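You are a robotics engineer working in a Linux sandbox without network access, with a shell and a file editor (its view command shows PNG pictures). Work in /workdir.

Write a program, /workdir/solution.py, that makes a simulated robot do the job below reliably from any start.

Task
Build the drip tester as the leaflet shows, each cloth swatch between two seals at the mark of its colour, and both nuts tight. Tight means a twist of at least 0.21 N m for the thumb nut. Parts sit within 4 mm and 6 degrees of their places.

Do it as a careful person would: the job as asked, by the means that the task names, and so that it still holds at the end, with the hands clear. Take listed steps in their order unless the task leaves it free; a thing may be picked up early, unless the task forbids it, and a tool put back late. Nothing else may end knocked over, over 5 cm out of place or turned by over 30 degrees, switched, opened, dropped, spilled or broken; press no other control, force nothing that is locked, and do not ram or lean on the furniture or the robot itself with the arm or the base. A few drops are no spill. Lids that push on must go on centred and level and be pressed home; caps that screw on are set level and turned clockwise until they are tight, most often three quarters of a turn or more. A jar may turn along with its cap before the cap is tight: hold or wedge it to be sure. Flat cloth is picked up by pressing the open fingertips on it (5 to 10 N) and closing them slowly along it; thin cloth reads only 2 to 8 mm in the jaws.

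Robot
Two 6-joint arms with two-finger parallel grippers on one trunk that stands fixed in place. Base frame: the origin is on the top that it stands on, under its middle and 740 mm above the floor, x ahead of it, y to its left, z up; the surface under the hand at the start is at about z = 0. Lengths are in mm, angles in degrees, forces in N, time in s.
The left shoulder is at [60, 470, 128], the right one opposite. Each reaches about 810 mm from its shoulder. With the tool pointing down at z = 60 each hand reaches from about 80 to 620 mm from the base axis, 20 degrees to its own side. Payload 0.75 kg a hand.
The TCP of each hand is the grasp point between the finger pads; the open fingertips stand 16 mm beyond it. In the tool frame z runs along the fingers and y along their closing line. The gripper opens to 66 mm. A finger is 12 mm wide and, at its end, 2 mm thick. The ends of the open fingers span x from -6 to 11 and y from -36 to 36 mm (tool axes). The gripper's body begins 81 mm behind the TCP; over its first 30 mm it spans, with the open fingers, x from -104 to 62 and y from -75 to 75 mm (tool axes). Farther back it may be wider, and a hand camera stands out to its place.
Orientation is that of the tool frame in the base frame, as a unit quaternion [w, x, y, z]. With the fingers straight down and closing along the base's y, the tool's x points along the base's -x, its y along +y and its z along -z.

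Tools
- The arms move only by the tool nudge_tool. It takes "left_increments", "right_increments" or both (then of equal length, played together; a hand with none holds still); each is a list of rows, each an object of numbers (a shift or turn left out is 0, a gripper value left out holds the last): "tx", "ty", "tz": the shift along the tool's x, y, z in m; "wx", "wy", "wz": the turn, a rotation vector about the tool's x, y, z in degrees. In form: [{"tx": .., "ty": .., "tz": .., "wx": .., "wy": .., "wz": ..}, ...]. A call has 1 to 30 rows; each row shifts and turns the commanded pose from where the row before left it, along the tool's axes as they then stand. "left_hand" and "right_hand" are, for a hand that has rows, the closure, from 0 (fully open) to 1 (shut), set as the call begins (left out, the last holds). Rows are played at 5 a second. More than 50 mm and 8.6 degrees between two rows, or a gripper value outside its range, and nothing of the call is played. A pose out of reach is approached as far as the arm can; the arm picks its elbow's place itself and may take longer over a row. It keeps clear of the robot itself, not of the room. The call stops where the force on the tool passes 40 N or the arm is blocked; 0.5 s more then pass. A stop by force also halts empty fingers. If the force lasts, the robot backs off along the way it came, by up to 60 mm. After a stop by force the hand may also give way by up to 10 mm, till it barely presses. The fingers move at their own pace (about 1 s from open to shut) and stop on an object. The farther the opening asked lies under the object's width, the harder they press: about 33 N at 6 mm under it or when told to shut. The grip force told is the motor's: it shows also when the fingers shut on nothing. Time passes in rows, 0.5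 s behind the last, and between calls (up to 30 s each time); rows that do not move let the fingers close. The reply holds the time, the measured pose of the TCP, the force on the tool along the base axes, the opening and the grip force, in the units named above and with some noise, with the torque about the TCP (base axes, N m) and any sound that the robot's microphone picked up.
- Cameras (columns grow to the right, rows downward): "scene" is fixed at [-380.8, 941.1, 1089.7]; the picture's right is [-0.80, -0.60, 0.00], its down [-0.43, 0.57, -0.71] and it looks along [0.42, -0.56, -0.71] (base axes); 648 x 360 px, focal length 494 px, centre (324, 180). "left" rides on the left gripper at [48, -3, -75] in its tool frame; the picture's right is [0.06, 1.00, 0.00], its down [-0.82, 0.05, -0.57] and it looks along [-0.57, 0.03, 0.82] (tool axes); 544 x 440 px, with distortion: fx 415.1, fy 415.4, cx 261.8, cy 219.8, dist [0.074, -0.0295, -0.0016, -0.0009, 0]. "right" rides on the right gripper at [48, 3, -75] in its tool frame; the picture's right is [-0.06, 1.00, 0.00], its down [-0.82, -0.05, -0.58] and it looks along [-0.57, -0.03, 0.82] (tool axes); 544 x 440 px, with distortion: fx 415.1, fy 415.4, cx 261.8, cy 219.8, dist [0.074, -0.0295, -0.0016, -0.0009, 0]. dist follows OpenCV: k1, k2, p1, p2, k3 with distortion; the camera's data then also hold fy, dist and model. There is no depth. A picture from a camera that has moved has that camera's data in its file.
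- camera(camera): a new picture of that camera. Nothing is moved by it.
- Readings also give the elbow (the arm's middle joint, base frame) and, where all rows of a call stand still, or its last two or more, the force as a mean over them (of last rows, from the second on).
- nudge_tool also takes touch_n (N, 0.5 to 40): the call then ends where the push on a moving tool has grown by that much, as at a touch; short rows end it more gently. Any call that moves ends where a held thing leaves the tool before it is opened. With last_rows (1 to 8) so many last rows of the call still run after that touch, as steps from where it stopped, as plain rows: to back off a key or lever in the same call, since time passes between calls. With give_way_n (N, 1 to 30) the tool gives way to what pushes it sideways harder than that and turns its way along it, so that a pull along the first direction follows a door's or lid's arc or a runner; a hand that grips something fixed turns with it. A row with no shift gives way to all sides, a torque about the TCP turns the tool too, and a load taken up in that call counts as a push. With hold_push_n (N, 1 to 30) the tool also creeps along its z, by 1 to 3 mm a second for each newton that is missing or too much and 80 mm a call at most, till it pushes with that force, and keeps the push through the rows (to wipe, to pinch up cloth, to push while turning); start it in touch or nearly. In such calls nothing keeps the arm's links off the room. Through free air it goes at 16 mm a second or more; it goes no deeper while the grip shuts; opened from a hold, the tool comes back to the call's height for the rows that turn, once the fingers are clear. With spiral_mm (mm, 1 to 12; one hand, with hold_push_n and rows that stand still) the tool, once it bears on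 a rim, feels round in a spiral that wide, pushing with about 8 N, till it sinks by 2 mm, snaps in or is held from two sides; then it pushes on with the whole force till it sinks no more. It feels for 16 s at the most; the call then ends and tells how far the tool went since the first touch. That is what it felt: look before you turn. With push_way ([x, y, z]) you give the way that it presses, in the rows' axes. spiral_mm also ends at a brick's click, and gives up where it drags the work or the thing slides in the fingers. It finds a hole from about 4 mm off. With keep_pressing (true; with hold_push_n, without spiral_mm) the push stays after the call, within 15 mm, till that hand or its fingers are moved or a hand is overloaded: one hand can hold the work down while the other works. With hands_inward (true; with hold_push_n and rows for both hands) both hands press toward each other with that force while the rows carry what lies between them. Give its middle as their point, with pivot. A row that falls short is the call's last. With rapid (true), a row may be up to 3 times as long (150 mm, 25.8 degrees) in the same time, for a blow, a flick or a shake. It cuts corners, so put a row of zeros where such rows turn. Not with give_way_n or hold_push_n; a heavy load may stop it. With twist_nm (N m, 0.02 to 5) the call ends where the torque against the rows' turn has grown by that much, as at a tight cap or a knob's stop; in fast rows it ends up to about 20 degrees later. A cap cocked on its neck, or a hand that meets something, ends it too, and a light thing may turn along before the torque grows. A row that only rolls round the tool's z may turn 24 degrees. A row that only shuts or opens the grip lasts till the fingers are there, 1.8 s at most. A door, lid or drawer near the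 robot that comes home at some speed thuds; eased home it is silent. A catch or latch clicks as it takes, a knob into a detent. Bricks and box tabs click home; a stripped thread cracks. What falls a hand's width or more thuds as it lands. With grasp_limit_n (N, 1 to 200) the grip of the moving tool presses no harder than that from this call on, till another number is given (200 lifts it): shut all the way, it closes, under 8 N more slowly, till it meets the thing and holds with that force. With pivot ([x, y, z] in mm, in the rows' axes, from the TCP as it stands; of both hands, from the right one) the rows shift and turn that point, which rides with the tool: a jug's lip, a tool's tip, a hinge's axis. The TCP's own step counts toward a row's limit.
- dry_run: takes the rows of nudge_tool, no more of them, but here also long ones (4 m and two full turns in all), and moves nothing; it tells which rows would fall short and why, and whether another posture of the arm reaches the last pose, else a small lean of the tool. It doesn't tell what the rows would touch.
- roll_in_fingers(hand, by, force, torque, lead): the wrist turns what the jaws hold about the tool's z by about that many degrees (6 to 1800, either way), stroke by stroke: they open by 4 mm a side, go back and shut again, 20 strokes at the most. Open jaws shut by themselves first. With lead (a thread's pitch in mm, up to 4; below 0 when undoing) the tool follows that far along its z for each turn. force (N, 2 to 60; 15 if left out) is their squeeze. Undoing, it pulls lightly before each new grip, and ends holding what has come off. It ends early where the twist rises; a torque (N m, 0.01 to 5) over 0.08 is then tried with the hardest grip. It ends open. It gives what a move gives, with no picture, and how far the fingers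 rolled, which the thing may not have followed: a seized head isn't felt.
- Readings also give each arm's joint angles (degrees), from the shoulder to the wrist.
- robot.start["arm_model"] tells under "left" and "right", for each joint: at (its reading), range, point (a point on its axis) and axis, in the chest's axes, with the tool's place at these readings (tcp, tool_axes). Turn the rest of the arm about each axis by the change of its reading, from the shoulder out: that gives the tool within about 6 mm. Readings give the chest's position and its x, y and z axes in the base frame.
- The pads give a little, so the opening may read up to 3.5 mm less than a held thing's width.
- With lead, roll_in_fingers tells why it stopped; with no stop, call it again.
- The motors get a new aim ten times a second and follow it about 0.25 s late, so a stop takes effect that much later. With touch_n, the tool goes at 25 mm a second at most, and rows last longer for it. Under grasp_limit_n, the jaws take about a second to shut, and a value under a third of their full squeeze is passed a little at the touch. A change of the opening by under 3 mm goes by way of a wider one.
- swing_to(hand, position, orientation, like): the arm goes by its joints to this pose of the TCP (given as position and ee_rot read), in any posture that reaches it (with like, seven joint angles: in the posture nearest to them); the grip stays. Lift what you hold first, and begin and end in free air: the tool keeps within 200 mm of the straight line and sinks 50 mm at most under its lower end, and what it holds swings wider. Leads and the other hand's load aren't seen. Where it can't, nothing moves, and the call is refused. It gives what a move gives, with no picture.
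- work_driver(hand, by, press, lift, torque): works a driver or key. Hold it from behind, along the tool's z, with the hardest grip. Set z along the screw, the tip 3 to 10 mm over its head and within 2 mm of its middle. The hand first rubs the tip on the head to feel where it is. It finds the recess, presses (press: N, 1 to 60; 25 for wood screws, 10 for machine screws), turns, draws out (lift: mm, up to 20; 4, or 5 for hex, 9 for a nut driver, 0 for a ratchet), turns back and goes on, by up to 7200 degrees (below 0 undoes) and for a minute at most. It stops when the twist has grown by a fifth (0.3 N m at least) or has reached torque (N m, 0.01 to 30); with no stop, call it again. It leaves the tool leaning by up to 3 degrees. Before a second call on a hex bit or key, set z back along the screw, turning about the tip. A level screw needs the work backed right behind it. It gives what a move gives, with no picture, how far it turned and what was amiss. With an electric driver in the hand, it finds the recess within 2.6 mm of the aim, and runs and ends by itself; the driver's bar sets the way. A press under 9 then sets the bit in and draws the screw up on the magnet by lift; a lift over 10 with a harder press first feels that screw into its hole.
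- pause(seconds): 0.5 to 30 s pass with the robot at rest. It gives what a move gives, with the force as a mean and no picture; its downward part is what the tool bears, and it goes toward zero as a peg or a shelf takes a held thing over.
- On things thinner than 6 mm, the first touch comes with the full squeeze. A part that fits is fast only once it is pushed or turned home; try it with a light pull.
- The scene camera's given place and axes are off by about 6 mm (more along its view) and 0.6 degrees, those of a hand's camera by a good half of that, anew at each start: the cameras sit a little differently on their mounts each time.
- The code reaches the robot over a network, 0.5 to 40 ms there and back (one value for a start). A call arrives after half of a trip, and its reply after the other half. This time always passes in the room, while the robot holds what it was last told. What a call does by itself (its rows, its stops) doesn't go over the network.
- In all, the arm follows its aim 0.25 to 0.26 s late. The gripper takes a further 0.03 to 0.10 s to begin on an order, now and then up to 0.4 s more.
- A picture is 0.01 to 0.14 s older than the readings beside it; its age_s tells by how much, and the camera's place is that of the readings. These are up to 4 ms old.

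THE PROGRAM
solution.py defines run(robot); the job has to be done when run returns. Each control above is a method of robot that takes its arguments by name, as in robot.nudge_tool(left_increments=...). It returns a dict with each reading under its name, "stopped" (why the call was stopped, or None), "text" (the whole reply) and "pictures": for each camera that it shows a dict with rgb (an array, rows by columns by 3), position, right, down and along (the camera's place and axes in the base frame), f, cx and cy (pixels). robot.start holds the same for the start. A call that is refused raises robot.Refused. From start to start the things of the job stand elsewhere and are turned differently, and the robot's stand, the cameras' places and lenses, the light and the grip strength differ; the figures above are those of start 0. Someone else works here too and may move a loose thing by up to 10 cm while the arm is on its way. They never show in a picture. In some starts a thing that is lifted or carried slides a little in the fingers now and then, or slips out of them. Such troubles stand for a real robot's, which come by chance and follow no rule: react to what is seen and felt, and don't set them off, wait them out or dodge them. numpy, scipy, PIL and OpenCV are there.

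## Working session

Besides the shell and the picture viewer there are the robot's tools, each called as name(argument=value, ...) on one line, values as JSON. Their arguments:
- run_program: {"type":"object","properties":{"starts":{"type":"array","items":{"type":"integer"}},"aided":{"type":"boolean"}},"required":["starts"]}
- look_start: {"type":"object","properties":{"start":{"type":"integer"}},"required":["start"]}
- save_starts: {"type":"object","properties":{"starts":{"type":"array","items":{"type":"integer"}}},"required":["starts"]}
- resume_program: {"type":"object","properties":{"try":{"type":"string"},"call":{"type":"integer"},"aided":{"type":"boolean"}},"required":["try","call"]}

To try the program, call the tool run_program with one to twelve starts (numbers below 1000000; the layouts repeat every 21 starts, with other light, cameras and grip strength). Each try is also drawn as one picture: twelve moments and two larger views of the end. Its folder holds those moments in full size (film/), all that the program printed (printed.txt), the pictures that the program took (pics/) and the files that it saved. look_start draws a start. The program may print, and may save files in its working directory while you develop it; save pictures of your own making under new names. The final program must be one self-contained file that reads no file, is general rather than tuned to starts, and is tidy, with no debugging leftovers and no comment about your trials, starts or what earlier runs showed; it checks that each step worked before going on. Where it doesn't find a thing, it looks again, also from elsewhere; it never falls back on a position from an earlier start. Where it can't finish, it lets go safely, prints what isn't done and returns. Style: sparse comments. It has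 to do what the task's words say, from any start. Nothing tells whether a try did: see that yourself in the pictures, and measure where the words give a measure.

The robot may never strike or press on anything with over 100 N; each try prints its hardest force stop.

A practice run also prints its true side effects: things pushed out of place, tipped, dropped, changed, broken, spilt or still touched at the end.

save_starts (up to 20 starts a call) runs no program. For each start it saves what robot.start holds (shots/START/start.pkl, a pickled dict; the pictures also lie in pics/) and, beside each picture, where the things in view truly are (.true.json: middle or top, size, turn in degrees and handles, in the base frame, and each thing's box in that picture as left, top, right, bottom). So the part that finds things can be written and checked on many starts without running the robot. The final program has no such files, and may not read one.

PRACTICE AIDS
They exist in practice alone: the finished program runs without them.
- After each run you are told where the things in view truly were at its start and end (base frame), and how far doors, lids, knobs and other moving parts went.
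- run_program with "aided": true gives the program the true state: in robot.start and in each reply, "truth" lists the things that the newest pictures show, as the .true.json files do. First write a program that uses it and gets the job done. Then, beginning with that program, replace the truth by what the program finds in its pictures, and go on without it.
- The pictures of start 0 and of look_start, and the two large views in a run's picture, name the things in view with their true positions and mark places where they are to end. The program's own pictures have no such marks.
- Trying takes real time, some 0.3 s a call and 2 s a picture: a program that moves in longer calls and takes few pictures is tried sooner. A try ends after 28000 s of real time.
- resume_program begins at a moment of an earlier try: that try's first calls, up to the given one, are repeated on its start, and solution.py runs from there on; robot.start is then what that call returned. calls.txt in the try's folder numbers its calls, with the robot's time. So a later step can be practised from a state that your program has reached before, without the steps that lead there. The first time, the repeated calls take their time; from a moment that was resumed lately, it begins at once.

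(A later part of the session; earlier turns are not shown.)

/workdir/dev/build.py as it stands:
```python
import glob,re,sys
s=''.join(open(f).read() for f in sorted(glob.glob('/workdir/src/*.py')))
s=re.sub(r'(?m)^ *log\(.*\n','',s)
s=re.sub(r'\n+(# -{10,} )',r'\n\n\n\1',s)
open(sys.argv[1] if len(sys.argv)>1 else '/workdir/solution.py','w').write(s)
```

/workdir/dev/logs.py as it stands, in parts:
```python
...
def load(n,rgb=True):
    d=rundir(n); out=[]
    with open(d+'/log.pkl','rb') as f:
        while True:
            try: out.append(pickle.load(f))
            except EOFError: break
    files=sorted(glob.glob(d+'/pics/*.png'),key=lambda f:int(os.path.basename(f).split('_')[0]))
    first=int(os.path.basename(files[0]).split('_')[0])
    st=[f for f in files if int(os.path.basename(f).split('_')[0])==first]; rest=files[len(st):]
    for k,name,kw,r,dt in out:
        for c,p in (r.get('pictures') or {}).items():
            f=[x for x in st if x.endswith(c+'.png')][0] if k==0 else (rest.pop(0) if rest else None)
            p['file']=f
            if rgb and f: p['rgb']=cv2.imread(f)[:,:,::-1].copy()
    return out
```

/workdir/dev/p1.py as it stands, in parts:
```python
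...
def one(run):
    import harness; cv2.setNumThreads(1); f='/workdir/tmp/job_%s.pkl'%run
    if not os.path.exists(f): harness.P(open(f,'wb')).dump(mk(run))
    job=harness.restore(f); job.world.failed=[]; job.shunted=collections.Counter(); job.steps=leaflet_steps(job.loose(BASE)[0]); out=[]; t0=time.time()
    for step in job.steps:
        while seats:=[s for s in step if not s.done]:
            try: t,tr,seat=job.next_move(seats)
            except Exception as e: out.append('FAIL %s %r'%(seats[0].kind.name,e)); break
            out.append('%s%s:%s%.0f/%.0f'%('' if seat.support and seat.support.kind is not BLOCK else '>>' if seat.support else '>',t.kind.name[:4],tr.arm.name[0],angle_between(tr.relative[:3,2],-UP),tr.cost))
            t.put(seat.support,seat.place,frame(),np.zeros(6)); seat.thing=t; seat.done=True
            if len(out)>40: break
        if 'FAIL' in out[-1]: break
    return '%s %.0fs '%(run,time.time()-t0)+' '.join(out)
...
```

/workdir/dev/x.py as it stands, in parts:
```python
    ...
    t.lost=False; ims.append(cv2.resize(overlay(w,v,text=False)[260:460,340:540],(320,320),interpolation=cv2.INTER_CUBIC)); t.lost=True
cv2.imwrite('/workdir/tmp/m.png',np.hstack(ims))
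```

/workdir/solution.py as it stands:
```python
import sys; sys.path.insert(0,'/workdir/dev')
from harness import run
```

```bash
cd /workdir/dev; export OMP_NUM_THREADS=1 OPENBLAS_NUM_THREADS=1; (python v2.py 8_0 8_1 8_4 8_6 8_10 8_11 17_12 17_13 17_14 17_19 21_81 21_82 2>&1 | cut -c1-220); python p1.py 8_0 8_4 8_6 8_7 8_10 8_11 17_12 17_14 21_81 21_88 2>&1 | cut -c1-420
```

```text
8_0 [None, None] 15s err 7.0/11.4 miss [] | funnel tilt 76 L531,39,-88 3.8
8_1 [None, None] 16s err 6.2/9.3 miss ['tube'] | L485,152,-94 3.7
8_4 [None, None] 14s err 4.4/6.3 miss [] | (weak seal 0.20) L527,-88,-93 3.1
8_6 [None, None] 13s err 5.8/8.6 miss [] | funnel tilt 76 L499,-40,-89 3.9
8_10 [None, None] 15s err 3.6/5.9 miss [] | (weak wooden block 0.18) L485,175,-95 4.4
8_11 [None, None] 14s err 3.8/7.4 miss [] | (weak wooden block 0.01) L521,-0,-93 3.8
17_12 [None, None] 14s err 6.0/6.9 miss [] | L529,-113,-93 3.3
17_13 [None, None] 15s err 3.6/7.0 miss ['seal'] | seal@238,532 (weak funnel 0.28) (weak nut 0.27) L535,99,-89 2.5
17_14 [None, None] 13s err 2.3/4.5 miss [] | seal@353,407 sleeve@267,410 (weak wooden block -0.11) L485,-45,-90 4.8
17_19 [None, None] 19s err 2.6/3.6 miss ['nut'] | funnel tilt 69 seal@240,489 sleeve@287,572 L480,107,-92 1.0
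21_81 [None, None] 13s err 4.6/6.6 miss ['nut'] | orange hoop@361,-584 [pruned sleeve@405,143 -0.30] L483,-107,-90 1.1
21_82 [None, None] 17s err 2.4/3.3 miss ['nut'] | funnel tilt 69 seal@240,489 sleeve@287,573 L480,108,-91 3.6
8_0 7s slee:l10/1 slee:r10/1 cup:l10/0 cup:l10/1 whit:l10/0 seal:l10/1 seal:l10/1 oran:r10/1 blue:r30/6 seal:l10/0 >>funn:l35/5 seal:l10/0 teal:r20/3 nut:r0/0 >nut:r10/0 nut:l0/0 tube:r20/3 tube:l20/3 yoke:r30/4 funn:l20/0 FAIL funnel ValueError('min() iterable argument is empty')
8_4 9s slee:l10/1 >slee:l10/1 slee:r10/1 cup:l10/1 cup:l30/4 >whit:l10/0 whit:r10/1 seal:l10/2 seal:l30/7 blue:r10/1 oran:r10/1 seal:l10/2 >>funn:l10/0 seal:r10/1 teal:r10/0 nut:r0/0 nut:r0/0 tube:r0/0 tube:r0/1 yoke:r20/0 funn:l40/4 FAIL funnel ValueError('min() iterable argument is empty')
8_6 7s slee:l10/1 slee:l40/8 cup:l10/1 cup:l20/2 whit:l20/3 seal:l10/1 seal:l20/4 oran:r10/1 blue:r10/1 seal:l10/0 >>funn:l60/12 seal:l20/4 teal:r10/0 nut:r0/0 >nut:r10/0 nut:l0/0 tube:r0/0 tube:r10/2 yoke:r20/0 funn:l30/2 FAIL funnel ValueError('min() iterable argument is empty')
8_7 8s slee:l10/1 slee:l10/1 cup:l10/0 cup:l10/1 whit:l10/0 seal:l10/1 seal:l10/1 oran:l10/1 >blue:r10/1 blue:l10/1 seal:l10/0 seal:l10/0 teal:l10/0 nut:l0/0 >nut:r0/1 nut:l0/0 tube:l40/6 >tube:r10/0 tube:l0/0 yoke:r50/8 funn:l20/0 funn:l40/3
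8_10 7s slee:l10/1 slee:l20/2 cup:l10/0 cup:l10/1 whit:l10/0 seal:l10/1 seal:l10/1 oran:r10/1 blue:r10/3 seal:l10/0 seal:l10/0 teal:r10/0 nut:r0/0 >nut:r0/1 nut:l0/0 tube:r10/1 tube:r20/4 yoke:r20/1 funn:l20/1 funn:l20/2
8_11 6s slee:l10/1 slee:l30/5 cup:l10/0 cup:l10/1 whit:l10/0 seal:l10/1 seal:l10/1 blue:r10/0 oran:r10/1 seal:l10/1 >>funn:l10/0 seal:l10/1 teal:r10/0 nut:r0/0 >nut:r0/1 nut:l0/0 tube:r10/1 tube:r20/3 yoke:r20/1 funn:l20/1 FAIL funnel ValueError('min() iterable argument is empty')
17_12 8s slee:l10/1 >slee:l10/0 slee:r10/1 cup:r10/0 cup:l20/3 whit:r20/3 seal:l10/1 seal:r10/2 oran:r10/1 blue:r10/1 seal:l10/0 >>funn:l10/0 seal:l30/6 teal:r30/6 nut:r0/0 >nut:r20/2 nut:r0/0 tube:r0/0 tube:r0/0 yoke:r20/1 funn:r20/0 FAIL funnel ValueError('min() iterable argument is empty')
17_14 8s slee:l10/1 slee:l30/5 cup:l10/0 cup:l10/2 whit:l10/0 seal:l10/1 seal:l10/1 blue:r10/1 oran:r10/1 seal:l10/0 seal:l10/1 teal:r10/0 nut:r0/0 >nut:r10/0 nut:l0/0 tube:r10/1 tube:r20/2 yoke:r20/1 funn:l20/0 funn:l30/3
21_81 6s slee:r10/1 slee:l10/3 cup:r10/0 cup:l30/4 whit:r10/1 seal:r10/1 seal:r30/6 blue:r10/1 oran:r10/1 seal:l10/1 seal:r30/6 teal:r10/1 nut:r0/0 FAIL nut ValueError('min() iterable argument is empty')
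21_88 8s slee:l10/1 >slee:l10/1 slee:r10/1 cup:l10/1 cup:l30/4 >whit:l10/0 whit:r10/1 seal:l10/2 seal:l30/7 blue:r10/1 oran:r10/1 seal:l10/2 >>funn:l10/0 seal:r10/2 teal:r10/0 nut:r0/0 nut:r0/0 tube:r0/0 tube:r0/1 yoke:r20/0 funn:l40/5 FAIL funnel ValueError('min() iterable argument is empty')
```

```bash
cd /workdir/dev; export OMP_NUM_THREADS=1 OPENBLAS_NUM_THREADS=1; sed -i 's/t.put(seat.support,seat.place,frame(),np.zeros(6)); seat.thing=t; seat.done=True/seat.take(t); seat.done=True/' p1.py; python p1.py 8_0 8_4 8_11 21_88 2>&1 | cut -c1-420; cd ..; rm -rf src_tmp; cp -r src src_022; python dev/build.py; python -m pyflakes solution.py; python -c "import solution"; wc solution.py
```

```text
8_0 8s slee:l10/1 slee:r10/1 cup:l10/0 cup:l10/1 whit:l10/0 seal:l10/1 seal:l10/1 oran:r10/1 blue:r30/6 seal:l10/0 >>funn:l35/5 seal:l10/0 teal:r20/3 nut:r0/0 >nut:r10/0 nut:l0/0 tube:r20/3 tube:l20/5 yoke:r30/4 funn:l20/0 funn:l20/0
8_4 10s slee:l10/1 >slee:l10/1 slee:r10/1 cup:l10/1 cup:l30/4 >whit:l10/0 whit:r10/1 seal:l10/2 seal:l30/7 blue:r10/1 oran:r10/1 seal:l10/2 >>funn:l10/0 seal:r10/1 teal:r10/0 nut:r0/0 nut:r0/0 tube:r0/0 tube:r0/1 yoke:r20/0 funn:l40/4 >funn:l10/0 funn:r20/0
8_11 7s slee:l10/1 slee:l30/5 cup:l10/0 cup:l10/1 whit:l10/0 seal:l10/1 seal:l10/1 blue:r10/0 oran:r10/1 seal:l10/1 >>funn:l10/0 seal:l10/1 teal:r10/0 nut:r0/0 >nut:r0/1 nut:l0/0 tube:r10/1 tube:r20/3 yoke:r20/1 funn:l20/0 funn:r30/1
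21_88 10s slee:l10/1 >slee:l10/1 slee:r10/1 cup:l10/1 cup:l30/4 >whit:l10/0 whit:r10/1 seal:l10/2 seal:l30/7 blue:r10/1 oran:r10/1 seal:l10/2 >>funn:l10/0 seal:r10/2 teal:r10/0 nut:r0/0 nut:r0/0 tube:r0/0 tube:r0/1 yoke:r20/0 funn:l40/5 >funn:l10/0 funn:r20/0
  2300  13789 114182 solution.py
python3.13: No module named pyflakes
```

run_program(starts=[90,91,92,93,94,95,96,97,98,99,100,101])

```text
start 90: the program ran to its end; ended at 1318 s after 2789 calls; force stops 1, the hardest at 42 N; side effects: none; picture: runs/022_start90/film.png
truly, at the start (base frame, mm): drip tester base middle [303.0, -58.0, 63.0], turned -87.0 degrees; white lower plate middle [423.0, 125.0, 17.0], turned -92.0 degrees; teal upper plate middle [439.0, -142.0, 14.0], turned -95.0 degrees; tube yoke middle [465.0, -334.0, 9.0], turned 177.0 degrees; drip cup middle [158.0, 161.0, 18.0], turned -16.0 degrees; spacer sleeve middle [174.0, 324.0, 25.0], turned 42.0 degrees; rubber seal middle [281.0, 178.0, 4.0], turned -102.0 degrees; rubber seal middle [237.0, 300.0, 4.0], turned -96.0 degrees; blue swatch hoop middle [181.0, -226.0, 4.0], turned 167.0 degrees; water tube middle [83.0, -192.0, 60.0], turned -23.0 degrees; funnel middle [293.0, 148.0, 20.0], turned 29.0 degrees; drip cup middle [242.0, 398.0, 18.0], turned 167.0 degrees; spacer sleeve middle [503.0, 209.0, 25.0], turned 71.0 degrees; rubber seal middle [303.0, 284.0, 4.0], turned -98.0 degrees; rubber seal middle [349.0, 356.0, 4.0], turned -78.0 degrees; orange swatch hoop middle [105.0, -275.0, 4.0], turned -152.0 degrees
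truly, at the end (base frame, mm): drip tester base middle [303.0, -58.0, 63.0], turned -88.0 degrees; white lower plate middle [303.0, -58.0, 81.0], turned -88.0 degrees; teal upper plate middle [303.0, -58.0, 112.0], turned -87.0 degrees; tube yoke middle [303.0, -58.0, 227.0], turned -88.0 degrees; drip cup middle [301.0, -19.0, 32.0], turned 1.0 degrees; water tube middle [301.0, -18.0, 168.0], turned 44.0 degrees; funnel middle [304.0, -98.0, 247.0], turned 115.0 degrees; water tube middle [304.0, -98.0, 168.0], turned 59.0 degrees; funnel middle [301.0, -19.0, 247.0], turned 92.0 degrees; thumb nut middle [299.0, 48.0, 116.0], turned 22.0 degrees; funnel block middle [418.0, 355.0, 13.0], turned -90.0 degrees

start 91: the program ran to its end; ended at 968 s after 772 calls; force stops 0; side effects: none; picture: runs/022_start91/film.png
truly, at the start (base frame, mm): drip tester base middle [256.0, 151.0, 63.0], turned -89.0 degrees; white lower plate middle [380.0, 298.0, 17.0], turned -85.0 degrees; teal upper plate middle [368.0, 0.0, 14.0], turned -90.0 degrees; tube yoke middle [334.0, -204.0, 9.0], turned -59.0 degrees; drip cup middle [175.0, 363.0, 18.0], turned -46.0 degrees; spacer sleeve middle [408.0, 614.0, 25.0], turned 14.0 degrees; rubber seal middle [264.0, 339.0, 4.0], turned -111.0 degrees; rubber seal middle [240.0, 522.0, 4.0], turned -90.0 degrees; blue swatch hoop middle [474.0, -148.0, 4.0], turned 108.0 degrees; water tube middle [436.0, -86.0, 60.0], turned -15.0 degrees; funnel middle [438.0, 546.0, 17.0], turned 107.0 degrees; spacer sleeve middle [486.0, 428.0, 25.0], turned -163.0 degrees; rubber seal middle [282.0, 412.0, 4.0], turned -93.0 degrees; rubber seal middle [293.0, 586.0, 4.0], turned 103.0 degrees; orange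 swatch hoop middle [143.0, 176.0, 4.0], turned 79.0 degrees; water tube middle [162.0, -276.0, 60.0], turned 71.0 degrees
truly, at the end (base frame, mm): drip tester base middle [256.0, 151.0, 63.0], turned -89.0 degrees; white lower plate middle [256.0, 150.0, 81.0], turned -89.0 degrees; teal upper plate middle [255.0, 150.0, 112.0], turned -89.0 degrees; tube yoke middle [255.0, 150.0, 227.0], turned 92.0 degrees; water tube middle [256.0, 110.0, 168.0], turned -14.0 degrees; funnel middle [255.0, 190.0, 247.0], turned 71.0 degrees; water tube middle [255.0, 190.0, 168.0], turned 116.0 degrees; funnel middle [256.0, 111.0, 247.0], turned 38.0 degrees; thumb nut middle [254.0, 257.0, 116.0], turned 1.0 degrees; thumb nut middle [257.0, 45.0, 116.0], turned 82.0 degrees; funnel block middle [364.0, 506.0, 13.0], turned -90.0 degrees

start 92: the program ran to its end; ended at 916 s after 659 calls; force stops 0; side effects: none; picture: runs/022_start92/film.png
truly, at the start (base frame, mm): drip tester base middle [275.0, 108.0, 63.0], turned -97.0 degrees; white lower plate middle [405.0, 191.0, 17.0], turned -90.0 degrees; teal upper plate middle [401.0, -74.0, 14.0], turned -95.0 degrees; tube yoke middle [535.0, -326.0, 9.0], turned 101.0 degrees; drip cup middle [48.0, 127.0, 18.0], turned -138.0 degrees; spacer sleeve middle [582.0, 535.0, 25.0], turned -51.0 degrees; rubber seal middle [330.0, 285.0, 4.0], turned -90.0 degrees; rubber seal middle [291.0, 438.0, 4.0], turned -91.0 degrees; blue swatch hoop middle [402.0, -253.0, 4.0], turned 32.0 degrees; water tube middle [240.0, -234.0, 60.0], turned 98.0 degrees; funnel middle [250.0, 359.0, 28.0], turned -10.0 degrees; drip cup middle [85.0, 315.0, 18.0], turned 13.0 degrees; rubber seal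 middle [354.0, 380.0, 4.0], turned -85.0 degrees; rubber seal middle [342.0, 606.0, 4.0], turned -30.0 degrees; orange swatch hoop middle [222.0, -393.0, 4.0], turned -40.0 degrees; water tube middle [267.0, -78.0, 60.0], turned -78.0 degrees
truly, at the end (base frame, mm): drip tester base middle [274.0, 103.0, 63.0], turned -98.0 degrees; white lower plate middle [274.0, 103.0, 81.0], turned -98.0 degrees; teal upper plate middle [274.0, 104.0, 112.0], turned -98.0 degrees; tube yoke middle [274.0, 103.0, 227.0], turned 82.0 degrees; rubber seal middle [269.0, 63.0, 94.0], turned -157.0 degrees; water tube middle [279.0, 143.0, 168.0], turned 166.0 degrees; funnel middle [268.0, 64.0, 247.0], turned -48.0 degrees; orange swatch hoop middle [269.0, 62.0, 86.0], turned -3.0 degrees; water tube middle [268.0, 64.0, 168.0], turned -73.0 degrees; funnel middle [280.0, 142.0, 247.0], turned 4.0 degrees; thumb nut middle [288.0, 208.0, 116.0], turned 74.0 degrees; thumb nut middle [260.0, -2.0, 116.0], turned 168.0 degrees; funnel block middle [418.0, 455.0, 13.0], turned -90.0 degrees

start 93: the program ran to its end; ended at 934 s after 785 calls; force stops 0; side effects: none; picture: runs/022_start93/film.png
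truly, at the start (base frame, mm): drip tester base middle [211.0, -88.0, 63.0], turned -105.0 degrees; white lower plate middle [429.0, 41.0, 17.0], turned -91.0 degrees; teal upper plate middle [428.0, -235.0, 14.0], turned -87.0 degrees; tube yoke middle [524.0, -447.0, 9.0], turned 44.0 degrees; drip cup middle [241.0, 114.0, 18.0], turned -70.0 degrees; spacer sleeve middle [276.0, 221.0, 25.0], turned -23.0 degrees; rubber seal middle [342.0, 4.0, 4.0], turned 95.0 degrees; rubber seal middle [341.0, 237.0, 4.0], turned -116.0 degrees; blue swatch hoop middle [79.0, -290.0, 4.0], turned -56.0 degrees; water tube middle [269.0, -566.0, 60.0], turned 120.0 degrees; funnel middle [136.0, 218.0, 28.0], turned -47.0 degrees; drip cup middle [432.0, 399.0, 18.0], turned 113.0 degrees; spacer sleeve middle [143.0, 136.0, 25.0], turned -108.0 degrees; rubber seal middle [338.0, 100.0, 4.0], turned -91.0 degrees; rubber seal middle [193.0, 351.0, 4.0], turned 152.0 degrees; orange swatch hoop middle [273.0, -288.0, 4.0], turned -68.0 degrees
truly, at the end (base frame, mm): drip tester base middle [211.0, -89.0, 63.0], turned -105.0 degrees; white lower plate middle [211.0, -89.0, 81.0], turned -105.0 degrees; teal upper plate middle [211.0, -89.0, 112.0], turned -105.0 degrees; tube yoke middle [210.0, -89.0, 227.0], turned 75.0 degrees; water tube middle [221.0, -51.0, 168.0], turned 167.0 degrees; funnel middle [199.0, -126.0, 247.0], turned -75.0 degrees; water tube middle [200.0, -128.0, 168.0], turned -138.0 degrees; funnel middle [222.0, -50.0, 247.0], turned 85.0 degrees; thumb nut middle [184.0, -192.0, 116.0], turned 99.0 degrees; thumb nut middle [238.0, 14.0, 116.0], turned 127.0 degrees; funnel block middle [418.0, 255.0, 13.0], turned -90.0 degrees

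start 94: the program ran to its end; ended at 892 s after 716 calls; force stops 0; side effects: none; picture: runs/022_start94/film.png
truly, at the start (base frame, mm): drip tester base middle [220.0, 30.0, 63.0], turned 93.0 degrees; white lower plate middle [405.0, 202.0, 17.0], turned -88.0 degrees; teal upper plate middle [375.0, -103.0, 14.0], turned 103.0 degrees; tube yoke middle [406.0, -313.0, 9.0], turned -114.0 degrees; drip cup middle [490.0, 542.0, 18.0], turned 155.0 degrees; spacer sleeve middle [344.0, 530.0, 25.0], turned 90.0 degrees; rubber seal middle [295.0, 207.0, 4.0], turned -82.0 degrees; rubber seal middle [289.0, 382.0, 4.0], turned -94.0 degrees; blue swatch hoop middle [207.0, -353.0, 4.0], turned -2.0 degrees; water tube middle [192.0, -428.0, 60.0], turned -122.0 degrees; funnel middle [119.0, 316.0, 28.0], turned 140.0 degrees; spacer sleeve middle [581.0, 477.0, 25.0], turned -115.0 degrees; rubber seal middle [208.0, 316.0, 4.0], turned 105.0 degrees; rubber seal middle [240.0, 476.0, 4.0], turned -113.0 degrees; orange swatch hoop middle [109.0, -193.0, 4.0], turned -22.0 degrees; water tube middle [280.0, -289.0, 60.0], turned 45.0 degrees
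truly, at the end (base frame, mm): drip tester base middle [220.0, 31.0, 63.0], turned 93.0 degrees; white lower plate middle [220.0, 30.0, 81.0], turned -87.0 degrees; teal upper plate middle [219.0, 31.0, 112.0], turned 93.0 degrees; tube yoke middle [220.0, 32.0, 227.0], turned -86.0 degrees; water tube middle [217.0, 71.0, 168.0], turned 48.0 degrees; funnel middle [218.0, 71.0, 247.0], turned 110.0 degrees; spacer sleeve middle [213.0, 136.0, 39.0], turned 175.0 degrees; water tube middle [222.0, -8.0, 168.0], turned 79.0 degrees; funnel middle [223.0, -8.0, 247.0], turned -61.0 degrees; thumb nut middle [213.0, 137.0, 116.0], turned 62.0 degrees; funnel block middle [418.0, 405.0, 13.0], turned -90.0 degrees; leaflet middle [579.0, 161.0, 133.0], turned -95.0 degrees

start 95: the program ran to its end; ended at 868 s after 681 calls; force stops 0; side effects: none; picture: runs/022_start95/film.png
truly, at the start (base frame, mm): drip tester base middle [293.0, -10.0, 63.0], turned -90.0 degrees; white lower plate middle [421.0, 17.0, 17.0], turned 102.0 degrees; teal upper plate middle [367.0, -225.0, 14.0], turned 180.0 degrees; tube yoke middle [420.0, -486.0, 9.0], turned -45.0 degrees; drip cup middle [76.0, 134.0, 18.0], turned 123.0 degrees; spacer sleeve middle [442.0, 487.0, 25.0], turned -138.0 degrees; rubber seal middle [265.0, 190.0, 4.0], turned -100.0 degrees; rubber seal middle [340.0, 347.0, 4.0], turned -4.0 degrees; blue swatch hoop middle [522.0, -308.0, 4.0], turned -35.0 degrees; water tube middle [227.0, -388.0, 60.0], turned 23.0 degrees; funnel middle [166.0, 166.0, 28.0], turned 43.0 degrees; drip cup middle [152.0, -28.0, 18.0], turned 69.0 degrees; spacer sleeve middle [258.0, 467.0, 25.0], turned 34.0 degrees; rubber seal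 middle [345.0, 248.0, 4.0], turned -76.0 degrees; rubber seal middle [344.0, 446.0, 4.0], turned -117.0 degrees; orange swatch hoop middle [165.0, -239.0, 4.0], turned 6.0 degrees
truly, at the end (base frame, mm): drip tester base middle [293.0, -10.0, 63.0], turned -90.0 degrees; white lower plate middle [293.0, -10.0, 81.0], turned 90.0 degrees; teal upper plate middle [293.0, -10.0, 112.0], turned -90.0 degrees; tube yoke middle [292.0, -10.0, 227.0], turned 90.0 degrees; water tube middle [292.0, 30.0, 168.0], turned 51.0 degrees; funnel middle [291.0, 30.0, 247.0], turned 49.0 degrees; water tube middle [292.0, -49.0, 168.0], turned -27.0 degrees; funnel middle [292.0, -50.0, 247.0], turned 167.0 degrees; thumb nut middle [293.0, -116.0, 116.0], turned 118.0 degrees; thumb nut middle [293.0, 96.0, 116.0], turned 149.0 degrees; funnel block middle [419.0, 354.0, 13.0], turned -89.0 degrees

start 96: the program ran to its end; ended at 911 s after 698 calls; force stops 0; side effects: none; picture: runs/022_start96/film.png
truly, at the start (base frame, mm): drip tester base middle [190.0, -119.0, 63.0], turned 113.0 degrees; white lower plate middle [112.0, 167.0, 17.0], turned -98.0 degrees; teal upper plate middle [400.0, -232.0, 14.0], turned -92.0 degrees; tube yoke middle [476.0, -525.0, 9.0], turned -111.0 degrees; drip cup middle [451.0, 133.0, 18.0], turned 71.0 degrees; spacer sleeve middle [439.0, 67.0, 25.0], turned -54.0 degrees; rubber seal middle [362.0, 87.0, 4.0], turned -96.0 degrees; rubber seal middle [284.0, 280.0, 4.0], turned -106.0 degrees; blue swatch hoop middle [167.0, -579.0, 4.0], turned -133.0 degrees; water tube middle [192.0, -363.0, 60.0], turned -64.0 degrees; funnel middle [306.0, 237.0, 28.0], turned 57.0 degrees; drip cup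 middle [366.0, -14.0, 18.0], turned 83.0 degrees; spacer sleeve middle [208.0, 282.0, 25.0], turned -95.0 degrees; rubber seal middle [217.0, 124.0, 4.0], turned -100.0 degrees; rubber seal middle [391.0, 401.0, 4.0], turned 59.0 degrees; orange swatch hoop middle [275.0, -475.0, 4.0], turned 29.0 degrees
truly, at the end (base frame, mm): drip tester base middle [190.0, -120.0, 63.0], turned 113.0 degrees; white lower plate middle [191.0, -120.0, 81.0], turned -67.0 degrees; teal upper plate middle [190.0, -119.0, 112.0], turned 113.0 degrees; tube yoke middle [190.0, -119.0, 227.0], turned -67.0 degrees; water tube middle [175.0, -83.0, 168.0], turned -41.0 degrees; funnel middle [174.0, -83.0, 247.0], turned -7.0 degrees; water tube middle [206.0, -156.0, 168.0], turned -154.0 degrees; funnel middle [206.0, -155.0, 247.0], turned 119.0 degrees; thumb nut middle [231.0, -217.0, 116.0], turned -126.0 degrees; thumb nut middle [149.0, -22.0, 116.0], turned 97.0 degrees; funnel block middle [418.0, 255.0, 13.0], turned -90.0 degrees

start 97: the program ran to its end; ended at 907 s after 790 calls; force stops 0; side effects: none; picture: runs/022_start97/film.png
truly, at the start (base frame, mm): drip tester base middle [301.0, 53.0, 63.0], turned -91.0 degrees; white lower plate middle [442.0, 232.0, 17.0], turned 87.0 degrees; teal upper plate middle [458.0, -37.0, 14.0], turned -85.0 degrees; tube yoke middle [513.0, -280.0, 9.0], turned 35.0 degrees; drip cup middle [164.0, 107.0, 18.0], turned 116.0 degrees; spacer sleeve middle [471.0, 593.0, 25.0], turned 52.0 degrees; rubber seal middle [251.0, 245.0, 4.0], turned -94.0 degrees; rubber seal middle [232.0, 444.0, 4.0], turned -98.0 degrees; blue swatch hoop middle [402.0, -235.0, 4.0], turned -127.0 degrees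; water tube middle [191.0, 30.0, 60.0], turned -142.0 degrees; funnel middle [247.0, 345.0, 28.0], turned -164.0 degrees; drip cup middle [132.0, 335.0, 18.0], turned -163.0 degrees; spacer sleeve middle [321.0, 232.0, 25.0], turned 81.0 degrees; rubber seal middle [244.0, 345.0, 4.0], turned -90.0 degrees; rubber seal middle [233.0, 532.0, 4.0], turned -96.0 degrees; orange swatch hoop middle [83.0, -97.0, 4.0], turned 160.0 degrees
truly, at the end (base frame, mm): drip tester base middle [300.0, 52.0, 63.0], turned -91.0 degrees; white lower plate middle [300.0, 52.0, 81.0], turned 89.0 degrees; teal upper plate middle [300.0, 53.0, 112.0], turned -91.0 degrees; tube yoke middle [300.0, 54.0, 227.0], turned 90.0 degrees; water tube middle [300.0, 93.0, 168.0], turned -114.0 degrees; funnel middle [300.0, 15.0, 247.0], turned 150.0 degrees; water tube middle [299.0, 13.0, 168.0], turned -34.0 degrees; funnel middle [300.0, 94.0, 247.0], turned 47.0 degrees; thumb nut middle [298.0, -54.0, 116.0], turned 92.0 degrees; thumb nut middle [301.0, 158.0, 116.0], turned 135.0 degrees; funnel block middle [419.0, 456.0, 13.0], turned -89.0 degrees

start 98: the program ran to its end; ended at 823 s after 661 calls; force stops 0; side effects: none; picture: runs/022_start98/film.png
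truly, at the start (base frame, mm): drip tester base middle [283.0, -11.0, 63.0], turned -80.0 degrees; white lower plate middle [418.0, 130.0, 17.0], turned -90.0 degrees; teal upper plate middle [415.0, -146.0, 14.0], turned -87.0 degrees; tube yoke middle [371.0, -368.0, 9.0], turned -113.0 degrees; drip cup middle [56.0, 280.0, 18.0], turned 165.0 degrees; spacer sleeve middle [266.0, 410.0, 25.0], turned -24.0 degrees; rubber seal middle [244.0, 187.0, 4.0], turned -122.0 degrees; rubber seal middle [225.0, 265.0, 4.0], turned -81.0 degrees; blue swatch hoop middle [249.0, -372.0, 4.0], turned -124.0 degrees; water tube middle [128.0, -3.0, 60.0], turned -70.0 degrees; funnel middle [536.0, 230.0, 28.0], turned 156.0 degrees; drip cup middle [192.0, 469.0, 18.0], turned -138.0 degrees; spacer sleeve middle [265.0, 356.0, 25.0], turned -19.0 degrees; rubber seal middle [338.0, 299.0, 4.0], turned 50.0 degrees; rubber seal middle [351.0, 407.0, 4.0], turned -95.0 degrees; orange swatch hoop middle [122.0, -326.0, 4.0], turned 42.0 degrees
truly, at the end (base frame, mm): drip tester base middle [283.0, -11.0, 63.0], turned -80.0 degrees; white lower plate middle [283.0, -11.0, 81.0], turned -81.0 degrees; teal upper plate middle [283.0, -11.0, 112.0], turned -81.0 degrees; tube yoke middle [283.0, -11.0, 227.0], turned -81.0 degrees; water tube middle [290.0, -50.0, 168.0], turned -91.0 degrees; funnel middle [288.0, -50.0, 247.0], turned 120.0 degrees; water tube middle [277.0, 29.0, 168.0], turned -70.0 degrees; funnel middle [276.0, 29.0, 247.0], turned -12.0 degrees; thumb nut middle [265.0, 93.0, 116.0], turned 79.0 degrees; thumb nut middle [300.0, -116.0, 116.0], turned -51.0 degrees; funnel block middle [418.0, 355.0, 13.0], turned -90.0 degrees

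start 99: the program ran to its end; ended at 829 s after 631 calls; force stops 0; side effects: none; picture: runs/022_start99/film.png
truly, at the start (base frame, mm): drip tester base middle [303.0, -78.0, 63.0], turned -90.0 degrees; white lower plate middle [453.0, 70.0, 17.0], turned -86.0 degrees; teal upper plate middle [469.0, -263.0, 14.0], turned 92.0 degrees; tube yoke middle [361.0, -517.0, 9.0], turned 103.0 degrees; drip cup middle [62.0, 267.0, 18.0], turned 43.0 degrees; spacer sleeve middle [196.0, 109.0, 25.0], turned 171.0 degrees; rubber seal middle [264.0, 144.0, 4.0], turned -83.0 degrees; rubber seal middle [257.0, 242.0, 4.0], turned -82.0 degrees; blue swatch hoop middle [241.0, -323.0, 4.0], turned -16.0 degrees; water tube middle [304.0, -307.0, 60.0], turned 6.0 degrees; drip cup middle [166.0, -31.0, 18.0], turned 119.0 degrees; spacer sleeve middle [496.0, 363.0, 25.0], turned 48.0 degrees; rubber seal middle [376.0, 176.0, 4.0], turned -86.0 degrees; rubber seal middle [397.0, 417.0, 4.0], turned 55.0 degrees; orange swatch hoop middle [97.0, -313.0, 4.0], turned 119.0 degrees; water tube middle [177.0, -226.0, 60.0], turned 136.0 degrees
truly, at the end (base frame, mm): drip tester base middle [303.0, -79.0, 63.0], turned -91.0 degrees; white lower plate middle [303.0, -79.0, 81.0], turned -90.0 degrees; teal upper plate middle [303.0, -78.0, 112.0], turned 89.0 degrees; tube yoke middle [303.0, -78.0, 227.0], turned -90.0 degrees; water tube middle [303.0, -119.0, 168.0], turned 21.0 degrees; funnel middle [304.0, -38.0, 247.0], turned -165.0 degrees; water tube middle [304.0, -38.0, 168.0], turned 135.0 degrees; funnel middle [303.0, -117.0, 247.0], turned 162.0 degrees; thumb nut middle [302.0, -185.0, 116.0], turned 118.0 degrees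; thumb nut middle [304.0, 27.0, 116.0], turned 117.0 degrees; funnel block middle [418.0, 305.0, 13.0], turned -90.0 degrees

start 100: the program ran to its end; ended at 829 s after 658 calls; force stops 0; side effects: none; picture: runs/022_start100/film.png
truly, at the start (base frame, mm): drip tester base middle [283.0, 5.0, 63.0], turned -90.0 degrees; white lower plate middle [418.0, 130.0, 17.0], turned -90.0 degrees; teal upper plate middle [423.0, -171.0, 14.0], turned -96.0 degrees; tube yoke middle [297.0, -409.0, 9.0], turned -162.0 degrees; drip cup middle [150.0, 4.0, 18.0], turned -94.0 degrees; spacer sleeve middle [122.0, 198.0, 25.0], turned -129.0 degrees; rubber seal middle [338.0, 198.0, 4.0], turned -95.0 degrees; rubber seal middle [255.0, 254.0, 4.0], turned -118.0 degrees; blue swatch hoop middle [82.0, -276.0, 4.0], turned -167.0 degrees; water tube middle [316.0, -172.0, 60.0], turned -180.0 degrees; funnel middle [429.0, 458.0, 28.0], turned 96.0 degrees; drip cup middle [205.0, 328.0, 18.0], turned 27.0 degrees; rubber seal middle [326.0, 301.0, 4.0], turned -101.0 degrees; orange swatch hoop middle [141.0, -182.0, 4.0], turned 141.0 degrees; water tube middle [46.0, -174.0, 60.0], turned 136.0 degrees; funnel middle [561.0, 216.0, 28.0], turned 23.0 degrees
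truly, at the end (base frame, mm): drip tester base middle [283.0, 4.0, 63.0], turned -91.0 degrees; white lower plate middle [283.0, 3.0, 81.0], turned -91.0 degrees; teal upper plate middle [283.0, 4.0, 112.0], turned -91.0 degrees; tube yoke middle [283.0, 4.0, 227.0], turned -92.0 degrees; water tube middle [284.0, 44.0, 168.0], turned -151.0 degrees; funnel middle [284.0, 43.0, 247.0], turned 40.0 degrees; water tube middle [283.0, -37.0, 168.0], turned 106.0 degrees; funnel middle [282.0, -37.0, 247.0], turned -19.0 degrees; thumb nut middle [284.0, 110.0, 116.0], turned 135.0 degrees; thumb nut middle [282.0, -102.0, 116.0], turned 6.0 degrees; funnel block middle [418.0, 355.0, 13.0], turned -90.0 degrees

start 101: the program ran to its end; ended at 898 s after 665 calls; force stops 0; side effects: none; picture: runs/022_start101/film.png
truly, at the start (base frame, mm): drip tester base middle [303.0, -35.0, 63.0], turned -93.0 degrees; white lower plate middle [403.0, 249.0, 17.0], turned -87.0 degrees; teal upper plate middle [413.0, -47.0, 14.0], turned -90.0 degrees; tube yoke middle [493.0, -269.0, 9.0], turned 128.0 degrees; drip cup middle [571.0, 312.0, 18.0], turned 154.0 degrees; spacer sleeve middle [276.0, 333.0, 25.0], turned -173.0 degrees; rubber seal middle [322.0, 172.0, 4.0], turned -80.0 degrees; rubber seal middle [323.0, 446.0, 4.0], turned -69.0 degrees; blue swatch hoop middle [109.0, -39.0, 4.0], turned 148.0 degrees; water tube middle [27.0, -250.0, 60.0], turned 11.0 degrees; funnel middle [238.0, 409.0, 28.0], turned -24.0 degrees; drip cup middle [142.0, 614.0, 18.0], turned -117.0 degrees; rubber seal middle [321.0, 269.0, 4.0], turned -106.0 degrees; rubber seal middle [356.0, 566.0, 4.0], turned -120.0 degrees; orange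 swatch hoop middle [270.0, -354.0, 4.0], turned -39.0 degrees; funnel middle [235.0, 560.0, 28.0], turned -39.0 degrees
truly, at the end (base frame, mm): drip tester base middle [302.0, -35.0, 63.0], turned -94.0 degrees; white lower plate middle [302.0, -34.0, 81.0], turned -94.0 degrees; teal upper plate middle [303.0, -34.0, 112.0], turned -94.0 degrees; tube yoke middle [303.0, -33.0, 227.0], turned -94.0 degrees; water tube middle [300.0, -74.0, 168.0], turned -37.0 degrees; funnel middle [301.0, -73.0, 247.0], turned 19.0 degrees; water tube middle [305.0, 6.0, 168.0], turned 85.0 degrees; funnel middle [306.0, 6.0, 247.0], turned -133.0 degrees; thumb nut middle [309.0, 71.0, 116.0], turned -87.0 degrees; thumb nut middle [295.0, -141.0, 116.0], turned -13.0 degrees; funnel block middle [418.0, 455.0, 13.0], turned -90.0 degrees
```

View /workdir/runs/022_start90/film.png

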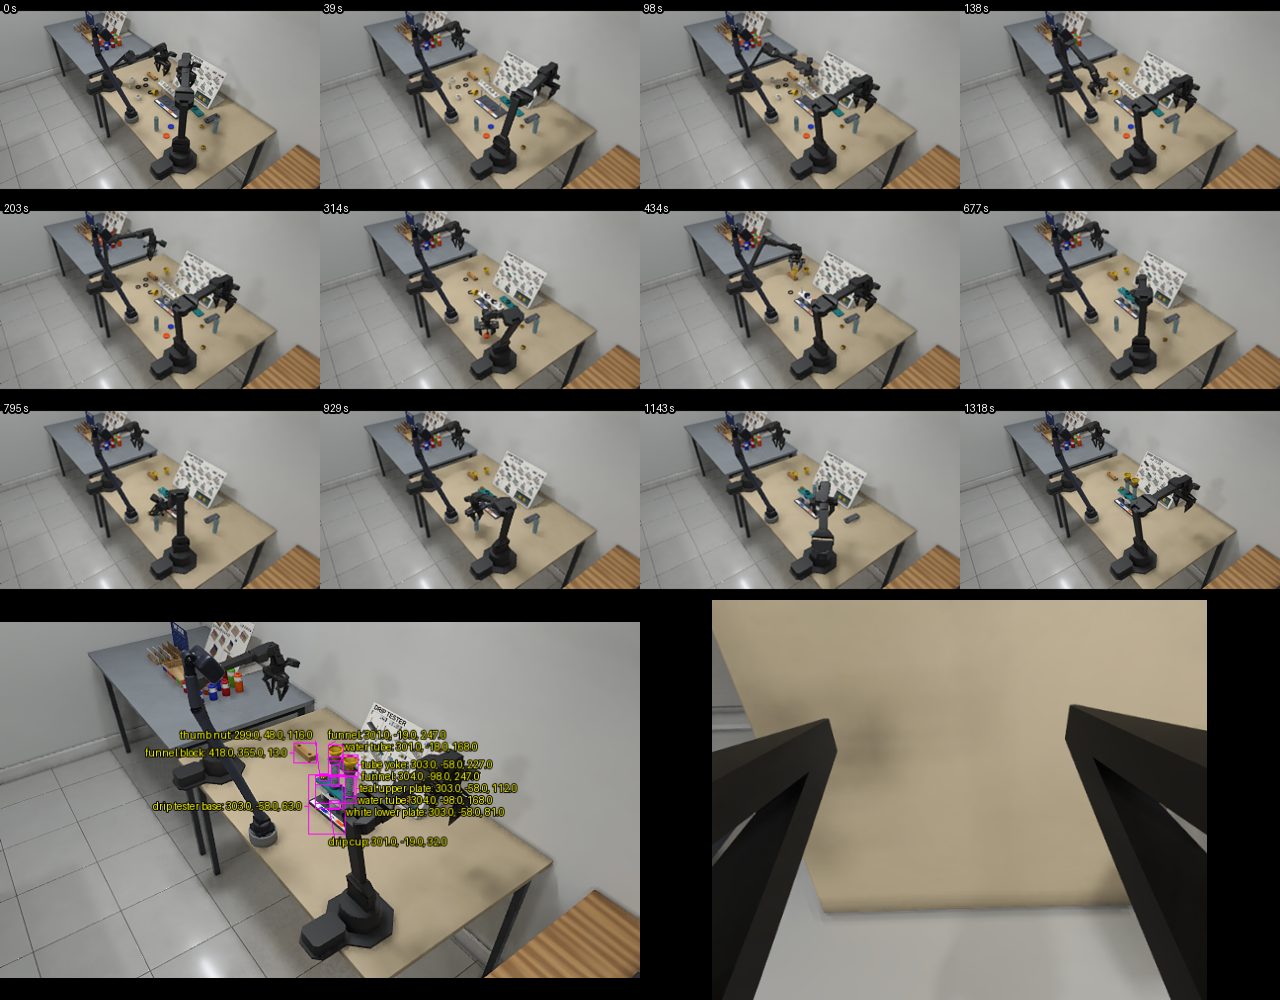

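```bash
cd /workdir; ls runs/022_start90 runs/022_start90/film; cat runs/022_start9*/printed.txt runs/022_start10*/printed.txt | head; head -5 runs/022_start90/calls.txt | cut -c1-200; awk '{print $3}' runs/022_start90/calls.txt | sort | uniq -c | sort -rn | head -5; grep -n -i "stop" runs/022_start90/calls.txt | head -20 | cut -c1-200
```

```text
runs/022_start90:
calls.txt
film
film.png
pics
printed.txt
solution.py

runs/022_start90/film:
00_0s.png
01_39s.png
02_98s.png
03_138s.png
04_203s.png
05_314s.png
06_434s.png
07_677s.png
08_795s.png
09_929s.png
10_1143s.png
11_1318s.png
1 0.8 s swing_to
2 4.3 s nudge_tool
3 5.0 s swing_to
4 7.5 s nudge_tool
5 11.2 s nudge_tool
   2789 s
```

```bash
cd /workdir/runs/022_start90; awk '{print $4}' calls.txt | sort | uniq -c; grep -v dry_run calls.txt | awk '$2>600 && $2<1150 {printf "%s:%s%s ", $1, int($2), substr($4,1,1)}' | fold -w 220 | head -30; echo; ls pics | grep png | tail -75 | tr '\n' ' '; cat pics/$(ls pics | grep json | tail -1) | head -30
```

```text
    195 camera
   2016 dry_run
    566 nudge_tool
     12 swing_to
500:603n 501:603c 502:606n 503:606c 504:609n 505:609c 506:614n 507:614c 508:616n 509:616c 510:617n 511:618n 512:619n 513:621n 514:624n 515:624c 516:626n 517:626c 518:627n 519:628n 520:629n 521:630n 522:631n 523:633n 524:
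635n 525:639n 526:643n 527:645n 528:649n 529:653n 530:657n 531:661n 532:662n 533:667n 534:671n 535:672n 536:677n 537:681n 538:682n 539:686n 540:691n 541:692n 542:696n 543:696n 544:698n 545:699s 546:702n 547:702c 548:704n
 549:705n 550:708n 551:709n 552:711n 553:711c 855:736s 856:742n 857:742c 858:743n 859:743c 860:744n 861:746n 862:747n 863:749n 864:755n 865:755c 866:756n 867:756c 868:758n 869:759n 870:760n 871:761n 872:763n 873:763c 906
:773n 907:774n 908:774c 909:776n 910:776c 911:777n 912:779n 913:779n 914:781n 915:788n 916:793n 917:793c 918:794n 919:794c 920:796n 921:797n 922:798n 923:799n 924:801n 925:801c 928:807n 929:812n 930:812c 931:814n 932:814
c 933:815n 934:816n 935:817n 936:819n 937:821n 938:821c 939:823n 940:823c 941:825n 942:826n 943:827n 944:828n 945:829n 946:831n 947:833n 948:837n 949:841n 950:845n 951:849n 952:851n 953:852n 954:853n 955:858n 956:862n 95
7:863n 958:864n 959:868n 960:872n 961:876n 962:881n 963:882n 964:886n 965:890n 966:891n 967:892n 968:896n 969:897n 970:899n 971:899s 972:903n 973:903c 974:905n 975:906n 976:911n 977:912n 978:914n 979:914c 984:915s 985:91
9n 986:923n 987:923c 988:924n 989:924c 990:925n 991:927n 992:929n 993:930n 994:933n 995:934n 996:935s 997:937n 998:937c 999:940n 1000:940c 1002:943n 1003:943c 2244:974n 2245:974c 2246:975n 2247:975c 2248:976n 2249:978n 2
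250:979n 2251:981n 2252:984n 2253:984c 2254:986n 2255:986c 2256:987n 2257:989n 2258:990n 2259:992n 2260:992n 2261:993n 2262:996n 2263:996c 2390:1027n 2391:1027c 2392:1029n 2393:1029c 2394:1030n 2395:1032n 2396:1033n 2397
:1035n 2398:1040n 2399:1041n 2401:1041s 2402:1046n 2403:1046c 2405:1050n 2406:1050c 2408:1053n 2409:1053c 2411:1057n 2412:1057c 2414:1064n 2415:1064c 2417:1069n 2418:1073n 2419:1073c 2421:1075n 2422:1075c 2423:1078n 2424
:1078c 2425:1080n 2426:1080c 2428:1084n 2429:1088n 2430:1088c 2565:1102n 2566:1102c 2567:1104n 2568:1104c 2569:1105n 2570:1106n 2571:1107n 2572:1109n 2580:1118s 2581:1120n 2582:1120c 2583:1122n 2584:1122c 2585:1123n 2586
:1125n 2587:1126n 2588:1127n 2591:1129n 2592:1130n 2594:1131s 2595:1136n 2596:1136c 2598:1141n 2599:1141c 2601:1145n 2602:1145c 2603:1149n 2604:1149c 
286_right.png 288_right.png 296_right.png 298_right.png 306_right.png 308_right.png 310_right.png 316_right.png 319_right.png 327_right.png 330_left.png 332_left.png 339_left.png 341_left.png 347_left.png 382_left.png 384_left.png 390_left.png 393_left.png 396_left.png 401_left.png 406_left.png 409_left.png 414_left.png 419_left.png 424_left.png 427_left.png 431_left.png 439_left.png 442_left.png 445_left.png 455_left.png 459_left.png 461_left.png 469_left.png 471_left.png 481_left.png 484_right.png 486_right.png 492_right.png 495_right.png 498_right.png 506_right.png 510_right.png 512_right.png 522_right.png 526_right.png 529_right.png 531_right.png 533_right.png 535_right.png 543_right.png 546_right.png 549_right.png 551_right.png 553_right.png 555_right.png 561_right.png 563_right.png 595_right.png 601_right.png 906_right.png 908_right.png 915_right.png 917_right.png 923_right.png 958_right.png 960_right.png 967_right.png 970_right.png 976_right.png 981_left.png 983_left.png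 989_left.png 991_left.png {"position": [266.4, 88.3, 230.3], "right": [0.8124, 0.5831, 0.0047], "down": [0.457, -0.6416, 0.616], "along": [0.3623, -0.4983, -0.7877], "f": 415.1, "cx": 261.8, "cy": 219.8, "fy": 415.4, "dist": [0.074, -0.0295, -0.0016, -0.0009, 0], "model": "radial", "age_s": 0.047}
```

```bash
cd /workdir; cat > dev/pics.py <<'E'
# montage of a plain run's pictures between two robot times: pics.py rundir t0 t1 [cols scale]
import sys,glob,os,cv2,numpy as np
d=sys.argv[1]; t0,t1=map(float,sys.argv[2:4]); cols=int(sys.argv[4]) if len(sys.argv)>4 else 6; sc=float(sys.argv[5]) if len(sys.argv)>5 else .5
cs=[l.split() for l in open(d+'/calls.txt') if 'camera' in l]
fs=sorted((f for f in glob.glob(d+'/pics/*.png') if not os.path.basename(f).startswith('000')),key=lambda f:int(os.path.basename(f).split('_')[0]))
print(len(cs),len(fs)); ims=[]
for c,f in zip(cs,fs):
    if t0<=float(c[1])<=t1:
        im=cv2.resize(cv2.rotate(cv2.imread(f),cv2.ROTATE_180),None,fx=sc,fy=sc,interpolation=cv2.INTER_AREA); cv2.putText(im,'%s %.0fs %s'%(c[0],float(c[1]),os.path.basename(f)[:-4]),(2,14),0,.45,(0,0,255),1); ims.append(im)
ims+=[0*ims[0]]*(-len(ims)%cols)
cv2.imwrite('/workdir/tmp/m.png',np.vstack([np.hstack(ims[i:i+cols]) for i in range(0,len(ims),cols)]))
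E
python dev/pics.py runs/022_start90 700 1125 8 0.4
```

```text
195 195
```

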